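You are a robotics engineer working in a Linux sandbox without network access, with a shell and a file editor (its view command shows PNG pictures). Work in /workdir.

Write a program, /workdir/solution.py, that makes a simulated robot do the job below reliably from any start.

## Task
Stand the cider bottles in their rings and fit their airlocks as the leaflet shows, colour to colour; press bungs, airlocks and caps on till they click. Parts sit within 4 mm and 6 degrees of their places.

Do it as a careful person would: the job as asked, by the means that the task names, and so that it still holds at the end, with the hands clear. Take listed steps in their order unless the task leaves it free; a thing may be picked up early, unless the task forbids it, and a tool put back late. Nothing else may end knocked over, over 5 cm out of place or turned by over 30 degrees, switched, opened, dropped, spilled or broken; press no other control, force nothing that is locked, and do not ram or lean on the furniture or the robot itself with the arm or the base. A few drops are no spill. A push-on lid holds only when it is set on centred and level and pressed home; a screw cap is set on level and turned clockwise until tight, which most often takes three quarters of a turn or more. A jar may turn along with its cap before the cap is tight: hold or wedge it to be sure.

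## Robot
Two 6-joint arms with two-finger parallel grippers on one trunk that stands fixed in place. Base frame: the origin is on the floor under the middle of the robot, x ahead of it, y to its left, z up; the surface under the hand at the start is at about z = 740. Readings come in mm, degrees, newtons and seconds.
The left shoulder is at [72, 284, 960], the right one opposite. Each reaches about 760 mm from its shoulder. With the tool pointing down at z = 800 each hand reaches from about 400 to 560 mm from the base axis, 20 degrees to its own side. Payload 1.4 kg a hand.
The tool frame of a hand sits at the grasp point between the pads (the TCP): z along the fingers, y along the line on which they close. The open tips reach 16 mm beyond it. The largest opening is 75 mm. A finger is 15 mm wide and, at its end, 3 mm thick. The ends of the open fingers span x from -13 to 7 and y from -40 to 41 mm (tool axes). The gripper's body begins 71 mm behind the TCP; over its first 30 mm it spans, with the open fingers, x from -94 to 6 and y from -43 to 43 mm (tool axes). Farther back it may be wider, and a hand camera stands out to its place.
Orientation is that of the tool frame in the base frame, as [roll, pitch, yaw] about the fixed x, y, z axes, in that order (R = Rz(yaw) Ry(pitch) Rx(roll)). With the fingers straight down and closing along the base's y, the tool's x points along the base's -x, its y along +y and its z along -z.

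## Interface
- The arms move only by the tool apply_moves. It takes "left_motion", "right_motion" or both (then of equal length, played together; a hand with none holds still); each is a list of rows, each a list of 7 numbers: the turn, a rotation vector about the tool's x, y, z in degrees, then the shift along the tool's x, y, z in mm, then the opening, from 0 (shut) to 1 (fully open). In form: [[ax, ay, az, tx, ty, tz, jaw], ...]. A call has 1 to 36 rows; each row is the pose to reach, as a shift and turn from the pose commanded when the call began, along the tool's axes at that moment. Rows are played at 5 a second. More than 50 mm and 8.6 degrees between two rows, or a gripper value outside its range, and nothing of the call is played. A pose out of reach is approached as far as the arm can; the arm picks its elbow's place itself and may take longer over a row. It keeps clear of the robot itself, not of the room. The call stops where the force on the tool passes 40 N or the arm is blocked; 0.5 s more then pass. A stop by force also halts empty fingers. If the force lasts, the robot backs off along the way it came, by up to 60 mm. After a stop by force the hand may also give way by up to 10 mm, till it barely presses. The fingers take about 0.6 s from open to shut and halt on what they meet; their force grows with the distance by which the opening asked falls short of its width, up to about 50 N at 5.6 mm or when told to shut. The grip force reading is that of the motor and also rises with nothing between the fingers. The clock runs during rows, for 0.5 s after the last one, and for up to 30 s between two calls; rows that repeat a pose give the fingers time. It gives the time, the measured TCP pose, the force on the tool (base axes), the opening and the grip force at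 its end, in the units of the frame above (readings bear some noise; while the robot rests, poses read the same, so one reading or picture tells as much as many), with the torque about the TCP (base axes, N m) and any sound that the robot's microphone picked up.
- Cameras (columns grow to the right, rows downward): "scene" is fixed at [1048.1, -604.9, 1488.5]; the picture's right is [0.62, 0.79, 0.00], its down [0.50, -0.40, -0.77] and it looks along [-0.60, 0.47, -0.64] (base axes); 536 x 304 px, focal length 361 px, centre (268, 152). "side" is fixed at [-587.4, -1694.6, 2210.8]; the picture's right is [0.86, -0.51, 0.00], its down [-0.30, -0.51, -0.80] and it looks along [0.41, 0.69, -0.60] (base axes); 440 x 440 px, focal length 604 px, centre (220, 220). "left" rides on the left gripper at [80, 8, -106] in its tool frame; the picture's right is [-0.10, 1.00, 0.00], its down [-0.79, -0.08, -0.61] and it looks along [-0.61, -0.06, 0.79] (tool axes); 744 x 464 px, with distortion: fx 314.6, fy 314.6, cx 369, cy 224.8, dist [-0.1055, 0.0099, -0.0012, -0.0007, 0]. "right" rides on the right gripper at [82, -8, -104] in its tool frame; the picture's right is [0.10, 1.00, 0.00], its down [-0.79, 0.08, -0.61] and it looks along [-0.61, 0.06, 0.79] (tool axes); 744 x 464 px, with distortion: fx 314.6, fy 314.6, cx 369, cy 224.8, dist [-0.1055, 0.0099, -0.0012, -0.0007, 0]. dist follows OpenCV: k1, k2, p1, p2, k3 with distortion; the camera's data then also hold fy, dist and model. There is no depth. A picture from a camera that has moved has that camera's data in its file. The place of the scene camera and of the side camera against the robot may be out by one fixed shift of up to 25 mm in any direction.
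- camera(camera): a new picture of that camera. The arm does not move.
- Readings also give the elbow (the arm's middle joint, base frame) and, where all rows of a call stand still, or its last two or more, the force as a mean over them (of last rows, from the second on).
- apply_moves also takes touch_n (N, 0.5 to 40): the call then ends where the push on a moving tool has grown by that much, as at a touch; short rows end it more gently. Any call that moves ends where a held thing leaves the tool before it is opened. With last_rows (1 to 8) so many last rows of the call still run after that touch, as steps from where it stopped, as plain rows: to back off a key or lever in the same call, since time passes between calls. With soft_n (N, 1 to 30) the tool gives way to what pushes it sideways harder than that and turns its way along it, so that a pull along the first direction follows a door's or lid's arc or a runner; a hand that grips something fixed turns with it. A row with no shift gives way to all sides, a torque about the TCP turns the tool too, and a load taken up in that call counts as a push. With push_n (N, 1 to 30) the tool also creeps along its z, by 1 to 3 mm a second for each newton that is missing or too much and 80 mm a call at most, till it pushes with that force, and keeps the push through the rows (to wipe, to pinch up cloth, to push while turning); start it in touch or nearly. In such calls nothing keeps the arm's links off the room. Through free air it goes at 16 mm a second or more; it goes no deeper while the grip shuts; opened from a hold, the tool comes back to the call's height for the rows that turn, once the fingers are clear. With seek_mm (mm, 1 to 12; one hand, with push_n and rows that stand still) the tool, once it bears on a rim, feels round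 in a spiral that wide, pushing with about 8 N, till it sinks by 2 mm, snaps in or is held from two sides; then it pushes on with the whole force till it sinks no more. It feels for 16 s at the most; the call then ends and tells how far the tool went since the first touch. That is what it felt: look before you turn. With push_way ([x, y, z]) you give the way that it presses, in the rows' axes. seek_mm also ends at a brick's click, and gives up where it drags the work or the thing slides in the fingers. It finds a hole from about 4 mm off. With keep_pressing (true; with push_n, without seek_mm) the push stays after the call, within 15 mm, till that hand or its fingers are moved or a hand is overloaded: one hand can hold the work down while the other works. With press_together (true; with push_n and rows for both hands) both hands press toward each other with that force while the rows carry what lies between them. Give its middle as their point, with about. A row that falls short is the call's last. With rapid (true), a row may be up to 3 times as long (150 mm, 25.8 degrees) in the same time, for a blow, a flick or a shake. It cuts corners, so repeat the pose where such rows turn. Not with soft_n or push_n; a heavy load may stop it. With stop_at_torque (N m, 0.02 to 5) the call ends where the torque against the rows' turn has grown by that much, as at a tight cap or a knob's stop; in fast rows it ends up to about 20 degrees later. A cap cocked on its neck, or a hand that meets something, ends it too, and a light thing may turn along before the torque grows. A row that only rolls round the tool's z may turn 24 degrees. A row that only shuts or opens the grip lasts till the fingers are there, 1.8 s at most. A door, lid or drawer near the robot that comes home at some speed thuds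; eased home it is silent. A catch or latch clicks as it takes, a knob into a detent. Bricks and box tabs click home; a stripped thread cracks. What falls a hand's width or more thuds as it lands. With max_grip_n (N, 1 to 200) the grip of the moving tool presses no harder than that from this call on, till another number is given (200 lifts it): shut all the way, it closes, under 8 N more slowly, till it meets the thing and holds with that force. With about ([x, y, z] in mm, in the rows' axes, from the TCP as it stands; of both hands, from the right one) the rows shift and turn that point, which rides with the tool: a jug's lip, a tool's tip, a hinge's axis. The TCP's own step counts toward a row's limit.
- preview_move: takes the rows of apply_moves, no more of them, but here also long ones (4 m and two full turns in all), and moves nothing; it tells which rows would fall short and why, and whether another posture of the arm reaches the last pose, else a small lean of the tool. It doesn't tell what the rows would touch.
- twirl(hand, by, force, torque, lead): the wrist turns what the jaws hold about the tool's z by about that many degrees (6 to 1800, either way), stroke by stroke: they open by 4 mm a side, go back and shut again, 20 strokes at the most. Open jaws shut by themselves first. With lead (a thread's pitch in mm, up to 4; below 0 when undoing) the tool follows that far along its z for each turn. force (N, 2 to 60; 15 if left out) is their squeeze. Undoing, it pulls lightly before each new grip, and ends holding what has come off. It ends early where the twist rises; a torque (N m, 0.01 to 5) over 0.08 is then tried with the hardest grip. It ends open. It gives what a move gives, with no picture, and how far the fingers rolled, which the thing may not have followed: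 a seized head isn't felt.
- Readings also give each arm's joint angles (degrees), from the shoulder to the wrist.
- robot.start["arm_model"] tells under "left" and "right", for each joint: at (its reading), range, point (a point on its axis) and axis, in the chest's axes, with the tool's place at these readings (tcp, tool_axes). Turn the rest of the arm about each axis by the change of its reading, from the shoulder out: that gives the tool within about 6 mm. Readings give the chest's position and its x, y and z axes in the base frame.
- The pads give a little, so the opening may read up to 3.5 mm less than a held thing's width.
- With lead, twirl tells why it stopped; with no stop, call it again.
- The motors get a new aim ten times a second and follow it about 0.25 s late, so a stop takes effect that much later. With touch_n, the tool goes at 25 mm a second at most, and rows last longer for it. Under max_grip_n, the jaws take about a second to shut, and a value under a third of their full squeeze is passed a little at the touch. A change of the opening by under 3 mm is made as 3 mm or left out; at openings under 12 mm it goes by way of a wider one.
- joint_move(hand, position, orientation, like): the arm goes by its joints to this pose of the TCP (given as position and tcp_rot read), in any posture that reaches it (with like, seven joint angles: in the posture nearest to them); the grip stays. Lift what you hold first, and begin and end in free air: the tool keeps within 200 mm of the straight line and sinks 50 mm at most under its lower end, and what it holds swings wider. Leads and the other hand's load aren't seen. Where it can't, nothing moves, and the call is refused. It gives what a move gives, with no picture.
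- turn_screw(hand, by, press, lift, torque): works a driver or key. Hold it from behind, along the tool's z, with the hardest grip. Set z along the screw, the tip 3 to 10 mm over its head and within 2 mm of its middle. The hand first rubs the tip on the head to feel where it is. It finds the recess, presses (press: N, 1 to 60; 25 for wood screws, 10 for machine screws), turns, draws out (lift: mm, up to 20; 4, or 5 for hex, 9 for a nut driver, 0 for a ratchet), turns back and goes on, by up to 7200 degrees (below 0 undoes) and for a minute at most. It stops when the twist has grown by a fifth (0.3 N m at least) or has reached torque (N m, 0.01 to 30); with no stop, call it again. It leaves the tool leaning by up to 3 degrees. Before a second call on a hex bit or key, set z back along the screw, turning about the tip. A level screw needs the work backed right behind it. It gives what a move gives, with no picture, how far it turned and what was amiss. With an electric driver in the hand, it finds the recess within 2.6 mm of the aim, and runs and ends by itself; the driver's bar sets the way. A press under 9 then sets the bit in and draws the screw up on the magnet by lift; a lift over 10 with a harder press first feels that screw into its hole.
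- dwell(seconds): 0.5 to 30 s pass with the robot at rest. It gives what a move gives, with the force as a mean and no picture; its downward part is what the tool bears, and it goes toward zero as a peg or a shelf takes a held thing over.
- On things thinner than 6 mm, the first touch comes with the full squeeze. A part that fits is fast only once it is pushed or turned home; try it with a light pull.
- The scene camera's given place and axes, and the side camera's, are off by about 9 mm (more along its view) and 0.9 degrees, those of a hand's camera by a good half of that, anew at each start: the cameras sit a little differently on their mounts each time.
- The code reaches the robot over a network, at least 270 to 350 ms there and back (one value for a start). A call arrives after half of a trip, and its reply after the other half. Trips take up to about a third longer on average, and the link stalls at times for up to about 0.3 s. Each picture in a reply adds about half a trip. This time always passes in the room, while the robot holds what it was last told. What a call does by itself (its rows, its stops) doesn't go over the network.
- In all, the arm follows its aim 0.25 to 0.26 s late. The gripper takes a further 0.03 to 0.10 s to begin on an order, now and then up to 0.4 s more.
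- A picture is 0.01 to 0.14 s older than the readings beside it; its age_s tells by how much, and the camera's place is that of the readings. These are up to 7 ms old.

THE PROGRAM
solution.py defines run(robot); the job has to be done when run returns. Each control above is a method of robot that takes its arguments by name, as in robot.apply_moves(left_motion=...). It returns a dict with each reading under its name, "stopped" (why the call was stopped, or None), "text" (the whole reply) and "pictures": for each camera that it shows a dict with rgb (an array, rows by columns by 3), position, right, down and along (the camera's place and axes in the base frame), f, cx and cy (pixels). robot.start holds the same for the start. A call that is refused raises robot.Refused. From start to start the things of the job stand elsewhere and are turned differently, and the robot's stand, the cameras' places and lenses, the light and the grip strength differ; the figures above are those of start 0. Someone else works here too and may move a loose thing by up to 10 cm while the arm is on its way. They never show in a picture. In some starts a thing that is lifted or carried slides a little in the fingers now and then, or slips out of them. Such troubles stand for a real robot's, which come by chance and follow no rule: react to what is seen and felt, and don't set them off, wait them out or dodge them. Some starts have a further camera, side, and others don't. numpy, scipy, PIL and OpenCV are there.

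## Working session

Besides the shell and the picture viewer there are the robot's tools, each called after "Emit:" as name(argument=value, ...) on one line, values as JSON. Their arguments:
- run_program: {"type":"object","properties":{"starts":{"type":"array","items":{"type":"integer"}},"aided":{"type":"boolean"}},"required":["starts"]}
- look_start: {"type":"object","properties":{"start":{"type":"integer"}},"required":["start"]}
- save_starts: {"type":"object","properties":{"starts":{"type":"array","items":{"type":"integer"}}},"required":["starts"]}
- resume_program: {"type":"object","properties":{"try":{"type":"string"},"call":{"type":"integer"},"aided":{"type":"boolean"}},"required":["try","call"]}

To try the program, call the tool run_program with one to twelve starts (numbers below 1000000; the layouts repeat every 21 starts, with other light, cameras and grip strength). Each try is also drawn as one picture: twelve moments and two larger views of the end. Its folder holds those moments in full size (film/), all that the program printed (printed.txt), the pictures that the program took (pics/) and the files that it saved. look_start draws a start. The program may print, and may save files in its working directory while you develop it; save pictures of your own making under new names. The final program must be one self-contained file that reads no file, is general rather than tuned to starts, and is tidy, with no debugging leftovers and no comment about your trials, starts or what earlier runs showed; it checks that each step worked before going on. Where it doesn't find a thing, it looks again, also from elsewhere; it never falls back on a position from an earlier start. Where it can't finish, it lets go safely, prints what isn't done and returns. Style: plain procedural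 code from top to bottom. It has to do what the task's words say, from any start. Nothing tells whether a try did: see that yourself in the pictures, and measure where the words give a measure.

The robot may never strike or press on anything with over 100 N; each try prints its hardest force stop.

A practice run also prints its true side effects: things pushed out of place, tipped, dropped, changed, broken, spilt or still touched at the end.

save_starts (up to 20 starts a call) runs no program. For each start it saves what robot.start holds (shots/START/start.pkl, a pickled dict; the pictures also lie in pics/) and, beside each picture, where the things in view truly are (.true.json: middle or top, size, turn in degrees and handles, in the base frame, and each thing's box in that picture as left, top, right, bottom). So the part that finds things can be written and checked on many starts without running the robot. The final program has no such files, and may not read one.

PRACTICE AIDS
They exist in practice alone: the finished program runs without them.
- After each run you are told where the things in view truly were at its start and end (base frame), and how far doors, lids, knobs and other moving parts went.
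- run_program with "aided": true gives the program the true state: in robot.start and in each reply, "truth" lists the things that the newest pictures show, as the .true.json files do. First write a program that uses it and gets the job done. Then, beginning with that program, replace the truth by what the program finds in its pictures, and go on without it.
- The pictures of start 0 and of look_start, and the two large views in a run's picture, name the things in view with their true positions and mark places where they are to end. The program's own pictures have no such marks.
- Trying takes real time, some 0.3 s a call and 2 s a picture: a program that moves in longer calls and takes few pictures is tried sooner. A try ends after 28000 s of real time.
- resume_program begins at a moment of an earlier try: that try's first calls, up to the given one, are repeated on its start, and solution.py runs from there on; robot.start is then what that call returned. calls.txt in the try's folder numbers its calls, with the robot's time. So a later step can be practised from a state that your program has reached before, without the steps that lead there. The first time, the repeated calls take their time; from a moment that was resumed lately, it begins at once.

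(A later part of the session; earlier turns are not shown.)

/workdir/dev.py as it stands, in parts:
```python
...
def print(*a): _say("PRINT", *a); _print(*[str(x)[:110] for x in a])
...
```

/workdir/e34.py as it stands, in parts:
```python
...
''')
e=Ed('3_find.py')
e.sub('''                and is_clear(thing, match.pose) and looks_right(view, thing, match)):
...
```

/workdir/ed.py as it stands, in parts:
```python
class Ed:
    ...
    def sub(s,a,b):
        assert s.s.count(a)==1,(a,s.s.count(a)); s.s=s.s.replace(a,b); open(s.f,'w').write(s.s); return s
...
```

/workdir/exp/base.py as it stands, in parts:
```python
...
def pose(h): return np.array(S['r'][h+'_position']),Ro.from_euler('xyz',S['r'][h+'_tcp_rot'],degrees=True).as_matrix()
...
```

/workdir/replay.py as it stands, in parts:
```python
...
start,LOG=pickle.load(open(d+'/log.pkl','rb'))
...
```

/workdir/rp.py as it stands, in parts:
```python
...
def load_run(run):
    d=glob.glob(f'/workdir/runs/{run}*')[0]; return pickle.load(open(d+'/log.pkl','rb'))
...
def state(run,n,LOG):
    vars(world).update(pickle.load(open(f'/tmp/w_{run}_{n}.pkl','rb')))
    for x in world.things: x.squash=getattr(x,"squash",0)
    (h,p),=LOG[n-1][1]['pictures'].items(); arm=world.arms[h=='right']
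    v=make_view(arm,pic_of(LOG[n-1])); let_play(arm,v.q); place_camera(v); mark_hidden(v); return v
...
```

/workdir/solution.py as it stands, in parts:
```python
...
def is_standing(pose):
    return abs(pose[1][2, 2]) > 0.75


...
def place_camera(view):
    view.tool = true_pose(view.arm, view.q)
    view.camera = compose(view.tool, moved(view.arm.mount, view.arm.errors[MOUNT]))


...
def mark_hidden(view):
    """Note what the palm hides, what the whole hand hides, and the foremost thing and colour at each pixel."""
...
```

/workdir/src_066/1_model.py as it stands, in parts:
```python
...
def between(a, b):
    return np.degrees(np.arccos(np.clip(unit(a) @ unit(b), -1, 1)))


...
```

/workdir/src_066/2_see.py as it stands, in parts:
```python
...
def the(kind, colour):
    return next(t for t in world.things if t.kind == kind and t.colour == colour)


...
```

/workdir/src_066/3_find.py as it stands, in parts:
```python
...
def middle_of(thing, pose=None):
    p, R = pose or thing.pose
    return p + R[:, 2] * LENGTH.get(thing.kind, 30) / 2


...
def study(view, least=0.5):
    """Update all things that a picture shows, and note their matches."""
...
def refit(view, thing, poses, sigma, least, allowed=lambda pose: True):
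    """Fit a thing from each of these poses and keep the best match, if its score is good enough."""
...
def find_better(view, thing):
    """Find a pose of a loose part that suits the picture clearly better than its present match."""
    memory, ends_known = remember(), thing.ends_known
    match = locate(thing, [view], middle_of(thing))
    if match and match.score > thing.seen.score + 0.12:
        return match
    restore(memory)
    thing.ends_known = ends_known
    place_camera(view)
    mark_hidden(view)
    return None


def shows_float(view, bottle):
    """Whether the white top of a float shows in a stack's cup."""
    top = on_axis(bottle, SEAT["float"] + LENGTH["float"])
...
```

View /workdir/runs/068_start490911/film.png

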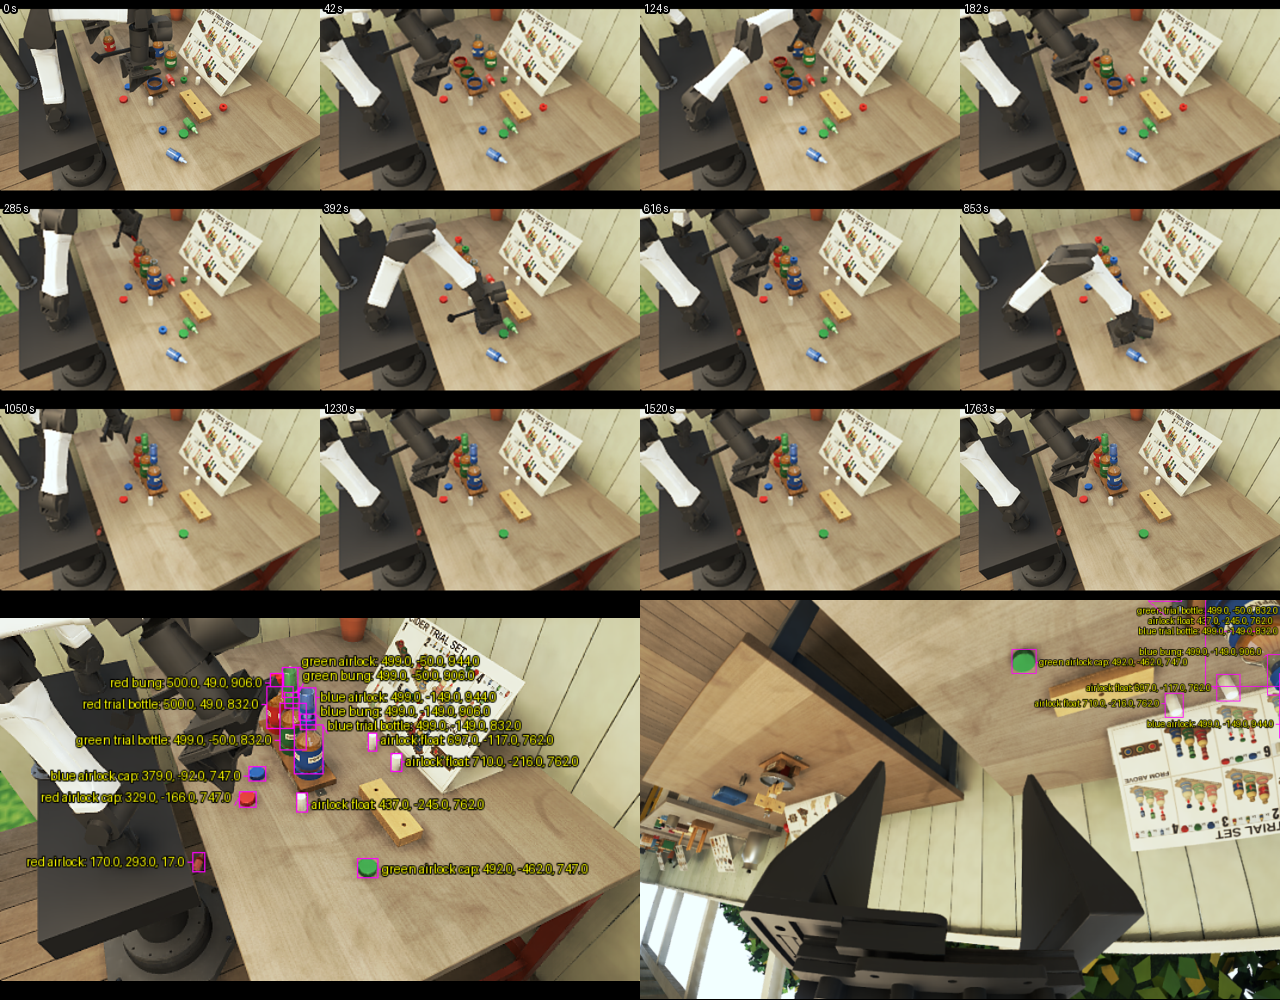

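```bash
cd /workdir && grep -n -A75 "STRESS drop cap" runs/068_start195691/trace.txt | cut -c1-210
```

```text
472:836 1713.3 STRESS drop cap-g [ 487.   16. 1044.]
473-837 1717.8    set_jaws w0.0 f42.3
474-837 1717.8 PRINT green cap: it slipped from the fingers
475-837 1717.8 recover 
476-838 1719.5    set_jaws w20.0 f0.1
477-838 1719.5 search cap-g 
478-844 1732.8      open cap-g 14
479-844 1732.8      open cap-g 0
480-844 1732.8    locate cap-g None  true[[492.0, -88.0, 750.0]]
481-847 1739.5      open cap-g 0
482-847 1739.5      open cap-g 0
483-847 1739.5      open cap-g 14
484-847 1739.5      open cap-g 14
485-847 1739.5    locate cap-g None  true[[492.0, -88.0, 750.0]]
486-852 1756.2      open cap-g 0
487-852 1756.2      open cap-g 0
488-852 1756.2      open cap-g 0
489-852 1756.2      open cap-g 0
490-852 1756.2      open cap-g 14
491-852 1756.2      open cap-g 14
492-852 1756.2      open cap-g 14
493-852 1756.2    locate cap-g 1.0  est[489.8 -88.2 747.4] t180 err[-2.2 -0.2 -2.6] t170
494-852 1756.2 pick cap-g  ('r', [26.0, 472.0, 758.0, 30.0, 52.0, 0.0], np.float64(40.0))
495-855 1769.6    locate cap-g None  true[[492.0, -88.0, 750.0]]
496-855 1769.6    look cap-g[0.62 n45 s1.5] est[488.8 -87.4 747.4] t180 err[-3.2  0.6 -2.6] t170
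497-857 1772.6    locate cap-g None  true[[492.0, -88.0, 750.0]]
498-857 1772.6    look cap-g UNSEEN[0.36 n32 s1.7] est[488.8 -87.7 747.3] t180 err[-3.2  0.3 -2.7] t170
499-857 1772.6 PRINT green cap: it is not where it was
500-857 1772.6 recover 
501-857 1772.6 search cap-g 
502-862 1783.6      open cap-g 0
503-862 1783.6    locate cap-g None  true[[492.0, -88.0, 750.0]]
504-865 1792.8      open cap-g 0
505-865 1792.8      open cap-g 0
506-865 1792.8    locate cap-g 0.87  est[488.1 -88.3 747.6] t179 err[-3.9 -0.3 -2.4] t170
507-865 1792.8 pick cap-g  ('l', [-43.0, 574.0, 758.0, 61.0, 52.0, 0.0], np.float64(40.0))
508-869 1811.2    locate cap-g None  true[[492.0, -88.0, 750.0]]
509-869 1811.2    look cap-g[0.52 n37 s2.2] est[488.8 -89.  747.6] t179 err[-3.2 -1.  -2.4] t170
510-871 1814.0    locate cap-g None  true[[492.0, -88.0, 750.0]]
511-871 1814.0    look cap-g UNSEEN[0.23 n21 s1.9] est[488.7 -89.2 747.6] t179 err[-3.3 -1.2 -2.4] t170
512-871 1814.0 PRINT green cap: it is not where it was
513-871 1814.0 recover 
514-871 1814.0 search cap-g 
515-878 1836.4      open cap-g 0
516-878 1836.4    locate cap-g None  true[[492.0, -88.0, 750.0]]
517-882 1851.8      open cap-g 0
518-882 1851.8      open cap-g 0
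519-882 1851.8    locate cap-g 0.8  est[490.  -88.5 747.2] t180 err[-2.  -0.5 -2.8] t170
520-882 1851.8 pick cap-g  ('r', [26.0, 472.0, 757.0, 30.0, 52.0, 0.0], np.float64(40.0))
521-886 1866.3    locate cap-g None  true[[492.0, -88.0, 750.0]]
522-886 1866.3    look cap-g[0.60 n44 s2.3] est[488.9 -89.3 747. ] t179 err[-3.1 -1.3 -3. ] t170
523-888 1869.2    locate cap-g None  true[[492.0, -88.0, 750.0]]
524-888 1869.2    look cap-g UNSEEN[0.33 n30 s4.1] est[488.9 -89.4 747. ] t179 err[-3.1 -1.4 -3. ] t170
525-888 1869.2 PRINT green cap: it is not where it was
526-888 1869.2 recover 
527-888 1869.2 search cap-g 
528-893 1880.2      open cap-g 0
529-893 1880.2    locate cap-g None  true[[492.0, -88.0, 750.0]]
530-896 1888.4      open cap-g 0
531-896 1888.4      open cap-g 0
532-896 1888.4    locate cap-g 0.88  est[489.5 -88.7 747.8] t180 err[-2.5 -0.7 -2.2] t170
533-896 1888.4 pick cap-g  ('r', [26.0, 471.0, 758.0, -0.0, 52.0, 0.0], np.float64(40.0))
534-899 1895.0    locate cap-g None  true[[492.0, -88.0, 750.0]]
535-899 1895.0    look cap-g[0.56 n41 s1.9] est[489.5 -89.3 747.8] t179 err[-2.5 -1.3 -2.2] t170
536-901 1897.9    locate cap-g None  true[[492.0, -88.0, 750.0]]
537-901 1897.9    look cap-g UNSEEN[0.23 n21 s5.9] est[489.5 -89.4 747.8] t179 err[-2.5 -1.4 -2.2] t170
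538-901 1897.9 PRINT green cap: it is not where it was
539-901 1897.9 recover 
540-901 1897.9 search cap-g 
541-906 1909.1      open cap-g 0
542-906 1909.1    locate cap-g None  true[[492.0, -88.0, 750.0]]
543-909 1917.2      open cap-g 0
544-909 1917.2      open cap-g 0
545-909 1917.2    locate cap-g 0.89  est[489.6 -88.4 747.8] t180 err[-2.4 -0.4 -2.2] t170
546-909 1917.2 pick cap-g  ('r', [26.0, 471.0, 758.0, -0.0, 52.0, 0.0], np.float64(40.0))
547-912 1924.0    locate cap-g None  true[[492.0, -88.0, 750.0]]
```

```bash
cd /workdir && grep -n -A140 "STRESS drop cap" runs/068_start195691/trace.txt | tail -66 | grep -v " open " | cut -c1-210; cat rp.py | head -40
```

```text
526-888 1869.2 recover 
527-888 1869.2 search cap-g 
529-893 1880.2    locate cap-g None  true[[492.0, -88.0, 750.0]]
532-896 1888.4    locate cap-g 0.88  est[489.5 -88.7 747.8] t180 err[-2.5 -0.7 -2.2] t170
533-896 1888.4 pick cap-g  ('r', [26.0, 471.0, 758.0, -0.0, 52.0, 0.0], np.float64(40.0))
534-899 1895.0    locate cap-g None  true[[492.0, -88.0, 750.0]]
535-899 1895.0    look cap-g[0.56 n41 s1.9] est[489.5 -89.3 747.8] t179 err[-2.5 -1.3 -2.2] t170
536-901 1897.9    locate cap-g None  true[[492.0, -88.0, 750.0]]
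537-901 1897.9    look cap-g UNSEEN[0.23 n21 s5.9] est[489.5 -89.4 747.8] t179 err[-2.5 -1.4 -2.2] t170
538-901 1897.9 PRINT green cap: it is not where it was
539-901 1897.9 recover 
540-901 1897.9 search cap-g 
542-906 1909.1    locate cap-g None  true[[492.0, -88.0, 750.0]]
545-909 1917.2    locate cap-g 0.89  est[489.6 -88.4 747.8] t180 err[-2.4 -0.4 -2.2] t170
546-909 1917.2 pick cap-g  ('r', [26.0, 471.0, 758.0, -0.0, 52.0, 0.0], np.float64(40.0))
547-912 1924.0    locate cap-g None  true[[492.0, -88.0, 750.0]]
548-912 1924.0    look cap-g[0.59 n44 s2.6] est[489.1 -89.8 747.7] t179 err[-2.9 -1.8 -2.3] t170
549-914 1926.9    locate cap-g None  true[[492.0, -88.0, 750.0]]
550-914 1926.9    look cap-g[0.55 n42 s1.6] est[488.7 -90.3 747.6] t179 err[-3.3 -2.3 -2.4] t170
551-916 1930.3    settle miss[-0.3 -0.4 -0.6] trim[ 0.1  0.3 -0.1 -0.3  0.1  0. ]
552-917 1933.2    set_jaws w39.8 f11.0
553-918 1935.5 put_down right  
554-919 1935.5    find_slid 0.94  est[487.6 -91.5 782.4] t171 err[-3.4 -3.5 -0.6] t170
555-919 1935.5    look cap-g[0.94 n77 s1.4] est[487.6 -91.5 782.4] t171 err[-3.4 -3.5 -0.6] t170
556-922 1963.1    look cap-g[0.96 n80 s0.6] est[355.9 116.6 774.3] t180 err[-7.1 -3.4 -0.7] t180
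557-923 1965.5    settle miss[ 0.4 -0.7  2. ] trim[0. 0. 0. 0. 0. 0.]
558-925 1968.9    set_jaws w59.8 f0.1
559-926 1970.5 pick cap-g  ('l', [-31.0, 341.0, 757.0, 0.0, 52.0, 0.0], np.float64(40.0))
560-930 1986.1    look cap-g[0.90 n66 s2.4] est[356.4 123.3 746.9] t180 err[-6.6  0.3 -0.1] t180
561-932 1989.0    look cap-g[0.96 n74 s1.9] est[355.6 123.6 746.7] t179 err[-7.4  0.6 -0.3] t180
562-935 1993.5    settle miss[-0.2  0.1 -0.3] trim[ 0.1  0.7  0.5 -1.4  0.1  0.4]
563-936 1996.4    set_jaws w39.3 f14.0
564-937 1998.7 put_down left  
565-938 1998.7    look cap-g[0.88 n64 s0.8] est[356.8 122.6 781.6] t179 err[-6.2  0.6 -0.4] t180
566-941 2015.5    look cap-g[0.90 n71 s1.4] est[382.3 376.9 786.8] t99 err[-8.7  1.9  0.8] t99
567-943 2019.1    settle miss[ 0.5 -0.9  0.6] trim[ 0.2  0.1  0.1 -0.1 -0.1  0.1]
568-944 2020.6    set_jaws w39.6 f8.1
569-949 2038.1    set_jaws w37.7 f10.0
570-950 2039.8    set_jaws w57.7 f0.0
571-952 2041.6    look cap-g[1.00 n78 s1.4] est[391.6 422.6 747.1] t0 err[-9.4  1.6  0.1] t0
572-952 2041.6 pick cap-g  ('l', [20.0, 349.0, 760.0, 20.0, 32.0, 0.0], np.float64(40.0))
573-955 2049.1    look cap-g[1.00 n72 s1.9] est[393.2 422.  747.2] t0 err[-7.8  1.   0.2] t0
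574-957 2051.8    look cap-g[1.00 n80 s1.0] est[393.3 422.7 747.1] t0 err[-7.7  1.7  0.1] t0
575-960 2056.3    settle miss[-0.1 -0.3 -0.3] trim[ 0.2  0.1  0.1 -0.4 -0.   0.6]
576-961 2059.2    set_jaws w39.1 f11.6
577-962 2061.4 insert left bot-g 
578-963 2061.4    look cap-g[0.98 n83 s0.7] est[393.7 423.4 781.3] t0 err[-7.3  1.4  0.3] t0
579-966 2068.7    look cap-g[0.98 n64 s1.0] est[ 474.1  111.8 1011.4] t0 err[-2.9  1.8  1.4] t0 | bot-g[0.78 n69 s1.5] est[498.5 100.2 833.3] t0 err[-2.5  1.2  1.3] t0
580-968 2071.0    look cap-g[0.96 n66 s0.4] est[ 500.    99.7 1009.8] t0 err[-2.   1.7  1.8] t1 | bot-g[0.83 n90 s0.4] est[498.5 100.1 833.3] t0 err[-2.5  1.1  1.3] t0
581-971 2076.3    settle miss[ 0.3 -0.2  0.1] trim[ 0.  -0.3  0.7 -0.6 -0.   0.1]
582-972 2078.4    hook_on True [ 1.1  0.6 -5. ]
583-974 2079.9    look cap-g[0.97 n58 s0.4] est[500.1  99.3 985. ] t0 err[-2.9  1.3  1. ] t0 | bot-g[0.89 n82 s1.2] est[498.7  99.9 833.3] t0 err[-3.3  1.9  0.3] t0
584-974 2079.9    sink True
585-975 2082.2    set_jaws w58.9 f0.1
586-976 2084.0 press cap-g left 
587-978 2085.8    look cap-g[0.93 n57 s1.0] est[499.2  99.8 984.5] t1 err[-1.8  0.8  0.5] t0 | bot-g[0.95 n74 s1.4] est[498.5 100.  833.3] t0 err[-2.5  1.   1.3] t0
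588-980 2089.2    settle miss[-0.1 -0.1  0.6] trim[-0.  -0.4  0.7 -0.4 -0.1  0.1]
589-987 2098.6    HEARD/STOP snap None
590-988 2101.0    push_until_click True
591-992 2110.4 PRINT All three bottles are fitted.
from off import *
import off
def load_run(run):
    d=glob.glob(f'/workdir/runs/{run}*')[0]; return pickle.load(open(d+'/log.pkl','rb'))
def pic_of(entry):
    (k,p),=entry[1]['pictures'].items(); return dict(p,rgb=cv2.imdecode(p['rgb'],cv2.IMREAD_UNCHANGED))
def state(run,n,LOG):
    vars(world).update(pickle.load(open(f'/tmp/w_{run}_{n}.pkl','rb')))
    for x in world.things: x.squash=getattr(x,"squash",0)
    (h,p),=LOG[n-1][1]['pictures'].items(); arm=world.arms[h=='right']
    v=make_view(arm,pic_of(LOG[n-1])); let_play(arm,v.q); place_camera(v); mark_hidden(v); return v
if __name__=='__main__':
    start,LOG=load_run(sys.argv[1]); n=list(map(int,sys.argv[2:]))
    util.sheet([pic_of(LOG[k-1])['rgb'] for k in n],'view/a.png',2,n)
```

```bash
cd /workdir && cat off.py | head -60; ls *.py | tr '\n' ' '; grep -l "w_" *.py
```

```text
import sys, glob, time, pickle
import util
for f in sorted(glob.glob('/workdir/src/[0-9]_*.py')): exec(compile(open(f).read(),f,'exec'))
np.set_printoptions(precision=2,suppress=True,linewidth=190)
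def views_of(L):
    V=[]
    for l in L:
        take_readings(l['r']); V.append(make_view(world.arms[l['hand']=='right'],l['pic']))
    return V
def true_things(T):
    out=[]
    for t in T:
        w=t['name'].split(); kind=w[-1]; colour={'float':'white','rack':'yellow'}.get(kind,w[0]); c=np.array(t['centre'],float)
        if kind=='airlock': R=turn(Z*(t['yaw']+90))@turn(Y*-t['tilt']); p=c-41*R[:,2]
        else: R=turn(Z*t['yaw']); p=c.copy(); p[2]=t['foot_top_z'][0]
        out.append((kind,colour,p,R))
    return out
def draw(view,lines,scale=1):
    im=cv2.resize(view.rgb,None,fx=scale,fy=scale,interpolation=cv2.INTER_CUBIC)
    for px,col in lines:
        for u,v in px: cv2.circle(im,(int((u+.5)*scale),int((v+.5)*scale)),0 if scale<2 else 1,col,-1)
    return im
def anchor(i,kinds=('bung','cap','bottle','airlock','float')):
    T=true_things(util.truth(i)); used=[]
    for k,c,p,R in T:
        if k not in kinds: continue
        t=next((t for t in world.things if t.kind==k and t.colour==c and t.pose is None),None)
        if t is not None and not any(u==(k,c) and norm(p-q)<5 for u,q in used): assume(t,(p,R),[.3,.3,.3,.3,.3,.3]); used.append(((k,c),p))
def overlay(view,scale=1,things=None):
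    place_camera(view); mark_hidden(view); lines=[]
    for t in things or world.things:
        if t.pose:
            l=outline(view,t,pose_in(view,t))
            if len(l.points):
                o,f=edge_offsets(view,t.colour,l,2); g=f&(abs(o)<1)
                lines+=[(l.pixels[g],(255,255,0)),(l.pixels[~g],(255,0,255))]
    im=draw(view,lines,scale)
    for c in cv2.findContours(view.behind_hand,cv2.RETR_LIST,cv2.CHAIN_APPROX_NONE)[0]: cv2.polylines(im,[c*scale],True,(0,255,255))
    return im
def load_map(i):
    world.arms,world.things,world.cov,world.leaflet=pickle.load(open(f'/workdir/maps/{i}.pkl','rb'))
    for k,c,p,R in true_things(util.truth(i)):
        if k in('cap','bottle') and the(k,c).pose is None: the(k,c).pose=(p,R)

def survey_world(i):
    L=util.survey(i); new_world(Record(start=dict(L[0]['r'],pictures={h:next(l['pic'] for l in L if l['hand']==h) for h in('left','right')}),Refused=ValueError)); return L
aim.py an1.py an2.py an3.py an4.py an5.py an6.py an7.py audit.py cal21.py capdata.py cast.py cast2.py cast3.py cast4.py cast5.py crop.py cups.py cups2.py dev.py dips.py e33.py e34.py ed.py elb.py ends2.py ends3.py ends4.py ends5.py ends6.py ends7.py ends_data.py expo.py final_035.py final_047.py final_055.py fl.py fl2.py fl3.py fl4.py fl5.py fl6.py fo.py fp.py j.py kin.py kin0.py lay.py lc.py lf.py mapc.py mapr.py mksv.py mock.py msum.py msum2.py off.py p.py pc.py ps.py replay.py rp.py shape1.py shape2.py slips.py solution.py stress_bottle.py stress_drop.py stress_flip.py stress_flip2.py stress_flip3.py stress_float.py stress_misc.py sv.py synth.py t1.py t10.py t11.py t12.py t13.py t14.py t15.py t16.py t2.py t20.py t21.py t22.py t23.py t24.py t25.py t26.py t27.py t28.py t29.py t3.py t30.py t31.py t32.py t33.py t34.py t35.py t36.py t37.py t38.py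 t39.py t4.py t40.py t41.py t42.py t43.py t44.py t45.py t46.py t47.py t48.py t49.py t5.py t50.py t51.py t52.py t53.py t54.py t55.py t6.py t60.py t61.py t62.py t63.py t7.py t70.py t71.py t72.py t73.py t74.py t75.py t76.py t77.py t78.py t79.py t8.py t80.py t81.py t82.py t83.py t9.py t90.py t91.py t92.py top.py util.py vis0.py ends2.py
ends_data.py
final_035.py
final_047.py
final_055.py
fp.py
mapc.py
mock.py
off.py
replay.py
rp.py
solution.py
sv.py
t1.py
t12.py
t16.py
t22.py
t27.py
t28.py
t3.py
t30.py
t39.py
t4.py
t40.py
t42.py
t44.py
t6.py
t60.py
t7.py
t70.py
t74.py
t75.py
t76.py
t77.py
t80.py
t82.py
t83.py
```

```bash
cd /workdir && cat replay.py; cat slips.py; ls runs | awk -F_ '{print $1}' | uniq -c | tail -36 | tr '\n' ' '
```

```text
"""python replay.py RUN n1 n2 ... : replays a run's own program on its log; pickles the world just before calls n (1-based) are answered"""
import sys,glob,pickle,cv2,os,copy
d=glob.glob(f'/workdir/runs/{sys.argv[1]}*')[0]; stops=sorted(map(int,sys.argv[2:]))
start,LOG=pickle.load(open(d+'/log.pkl','rb'))
for h in('left','right'): start['pictures'][h]['rgb']=cv2.imread(f'{d}/pics/000_{h}.png')[...,::-1].copy()
src=open(d+'/solution.py').read()
G={'__name__':'__main__'}; exec(compile(src,'sol','exec'),G); Record=G['Record']; G['_print']=lambda *a:None
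class Done(BaseException): pass
class Rb:
    class Refused(Exception): pass
    n=0
    def call(s,**kw):
        s.n+=1
        if s.n in stops:
            w=G['world']; pickle.dump({k:v for k,v in vars(w).items() if k not in('robot','reply')},open(f'/tmp/w_{sys.argv[1]}_{s.n}.pkl','wb'))
            if s.n==stops[-1]: raise Done
        if s.n>len(LOG): print('past end'); raise Done
        k,r=LOG[s.n-1]
        if set(k)!=set(kw): print('diverged',s.n); raise Done
        return dict(r,pictures={h:dict(p,rgb=cv2.imdecode(p['rgb'],cv2.IMREAD_UNCHANGED)) for h,p in r['pictures'].items()})
    camera=apply_moves=call
rb=Rb(); rb.start=start; os.chdir('/tmp')
try: G['run'](rb)
except Done: pass
import sys,glob,pickle,numpy as np,re
for d in sorted(glob.glob('runs/0[234][0-9]_*/trace.txt')):
    if d[5:8]<sys.argv[1]: continue
    T=open(d).read().split('\n'); ev=[(i,l) for i,l in enumerate(T) if 'PRINT' in l and 'slipped' in l]
    if not ev: continue
    start,LOG=pickle.load(open(d.replace('trace.txt','log.pkl'),'rb'))
    for i,l in ev:
        w=l.split(); n=int(w[0]); col,kind=w[3],w[4].strip(':')
        pk=next(x for x in T[i::-1] if ' pick ' in x); npk=sum(' pick ' in x for x in T[:i]); t0=float(pk.split()[1])
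        k,r=next(x for x in LOG[n-1::-1] if 'camera' not in x[0]); h='left' if 'left_motion' in k else 'right'
        nxt=next((t for k2,r2 in LOG[n:] for t in r2.get('truth') or [] if t['name'].endswith(kind) and (kind=='float' and t['tilt']>10 or t['name'].startswith(col))),None)
        print(d[5:-10],col,kind,'pick#%d +%.0fs'%(npk,float(w[1])-t0),np.round(r[h+'_position']),(r.get('heard') or '')[:20],nxt and (nxt['centre'],nxt['tilt']))
      7 027      12 028       4 029       8 030       8 031       8 032       8 033       9 034       9 035       9 036       9 037       9 038       9 039       6 040       9 041       9 042       4 043       9 044       9 045       9 046       9 047       9 054       9 055       9 056       9 057       1 058       1 059       1 060       9 061       4 062       4 063       4 064       6 065       9 066       6 067       6 068 
```

```bash
cd /workdir && export OMP_NUM_THREADS=1 && time python replay.py 068_start195691 855 869 886 899 912 && cat > t93.py <<'EOF'
from rp import *
run='068_start195691'; start,LOG=load_run(run)
for n in (855,869,886,899,912):
    v=state(run,n,LOG); t=the('cap','green'); study(v)
    T=[x for x in LOG[n-1][1]['truth'] if x['name']=='green airlock cap'][0]
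    a=t.seen and t.seen.score
    m=refit(v,t,[t.pose],[3,3,3,8,8,0],0.3)
    print(n,a,m and m.score,middle_of(t)-T['centre'],between(t.pose[1][:,2],Z),T['tilt'])
EOF
python t93.py
```

```text
855 0.625 0.9473684210526315 [-3.91  0.01  0.06] 169.40048010279878 170
869 0.5492957746478874 0.9041095890410958 [-2.51 -0.68 -1.42] 169.19986575565162 170
886 0.589041095890411 0.881578947368421 [-3.89 -1.67 -1.36] 170.0134583322485 170
899 0.5616438356164384 0.88 [-2.98 -1.47 -1.06] 172.10781955690845 170
912 0.6216216216216216 0.9078947368421053 [-2.66 -1.13 -1.53] 172.2515670209225 170
real	2m28.958s
user	2m28.164s
sys	0m1.384s
```

```bash
cd /workdir && python - <<'EOF'
from ed import Ed
e = Ed('3_find.py')
e.sub('''    thing.ends_known = ends_known
    place_camera(view)
    mark_hidden(view)
    return None
''', '''    thing.ends_known = ends_known
    place_camera(view)
    mark_hidden(view)
    if thing.last_seen is None or thing.kind == "bottle":
        return None
    on_something = [3, 3, 3, 8, 8, 8 * (not is_standing(thing.pose))]  # a part that has fallen may not lie flat
    return refit(view, thing, [thing.pose], on_something, thing.seen.score + 0.2)
''')
EOF
awk 'length>120' src/*.py; bash mk.sh final && cp solution.py final_069.py && rm -rf src_069 && cp -r src src_069 && python -m pyflakes solution.py 2>&1 | head; wc -l solution.py; grep -n -i "truth\|pickle\|open(\|trial\|start [0-9]" solution.py
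```

```text
python3.13: No module named pyflakes
2389 solution.py
```

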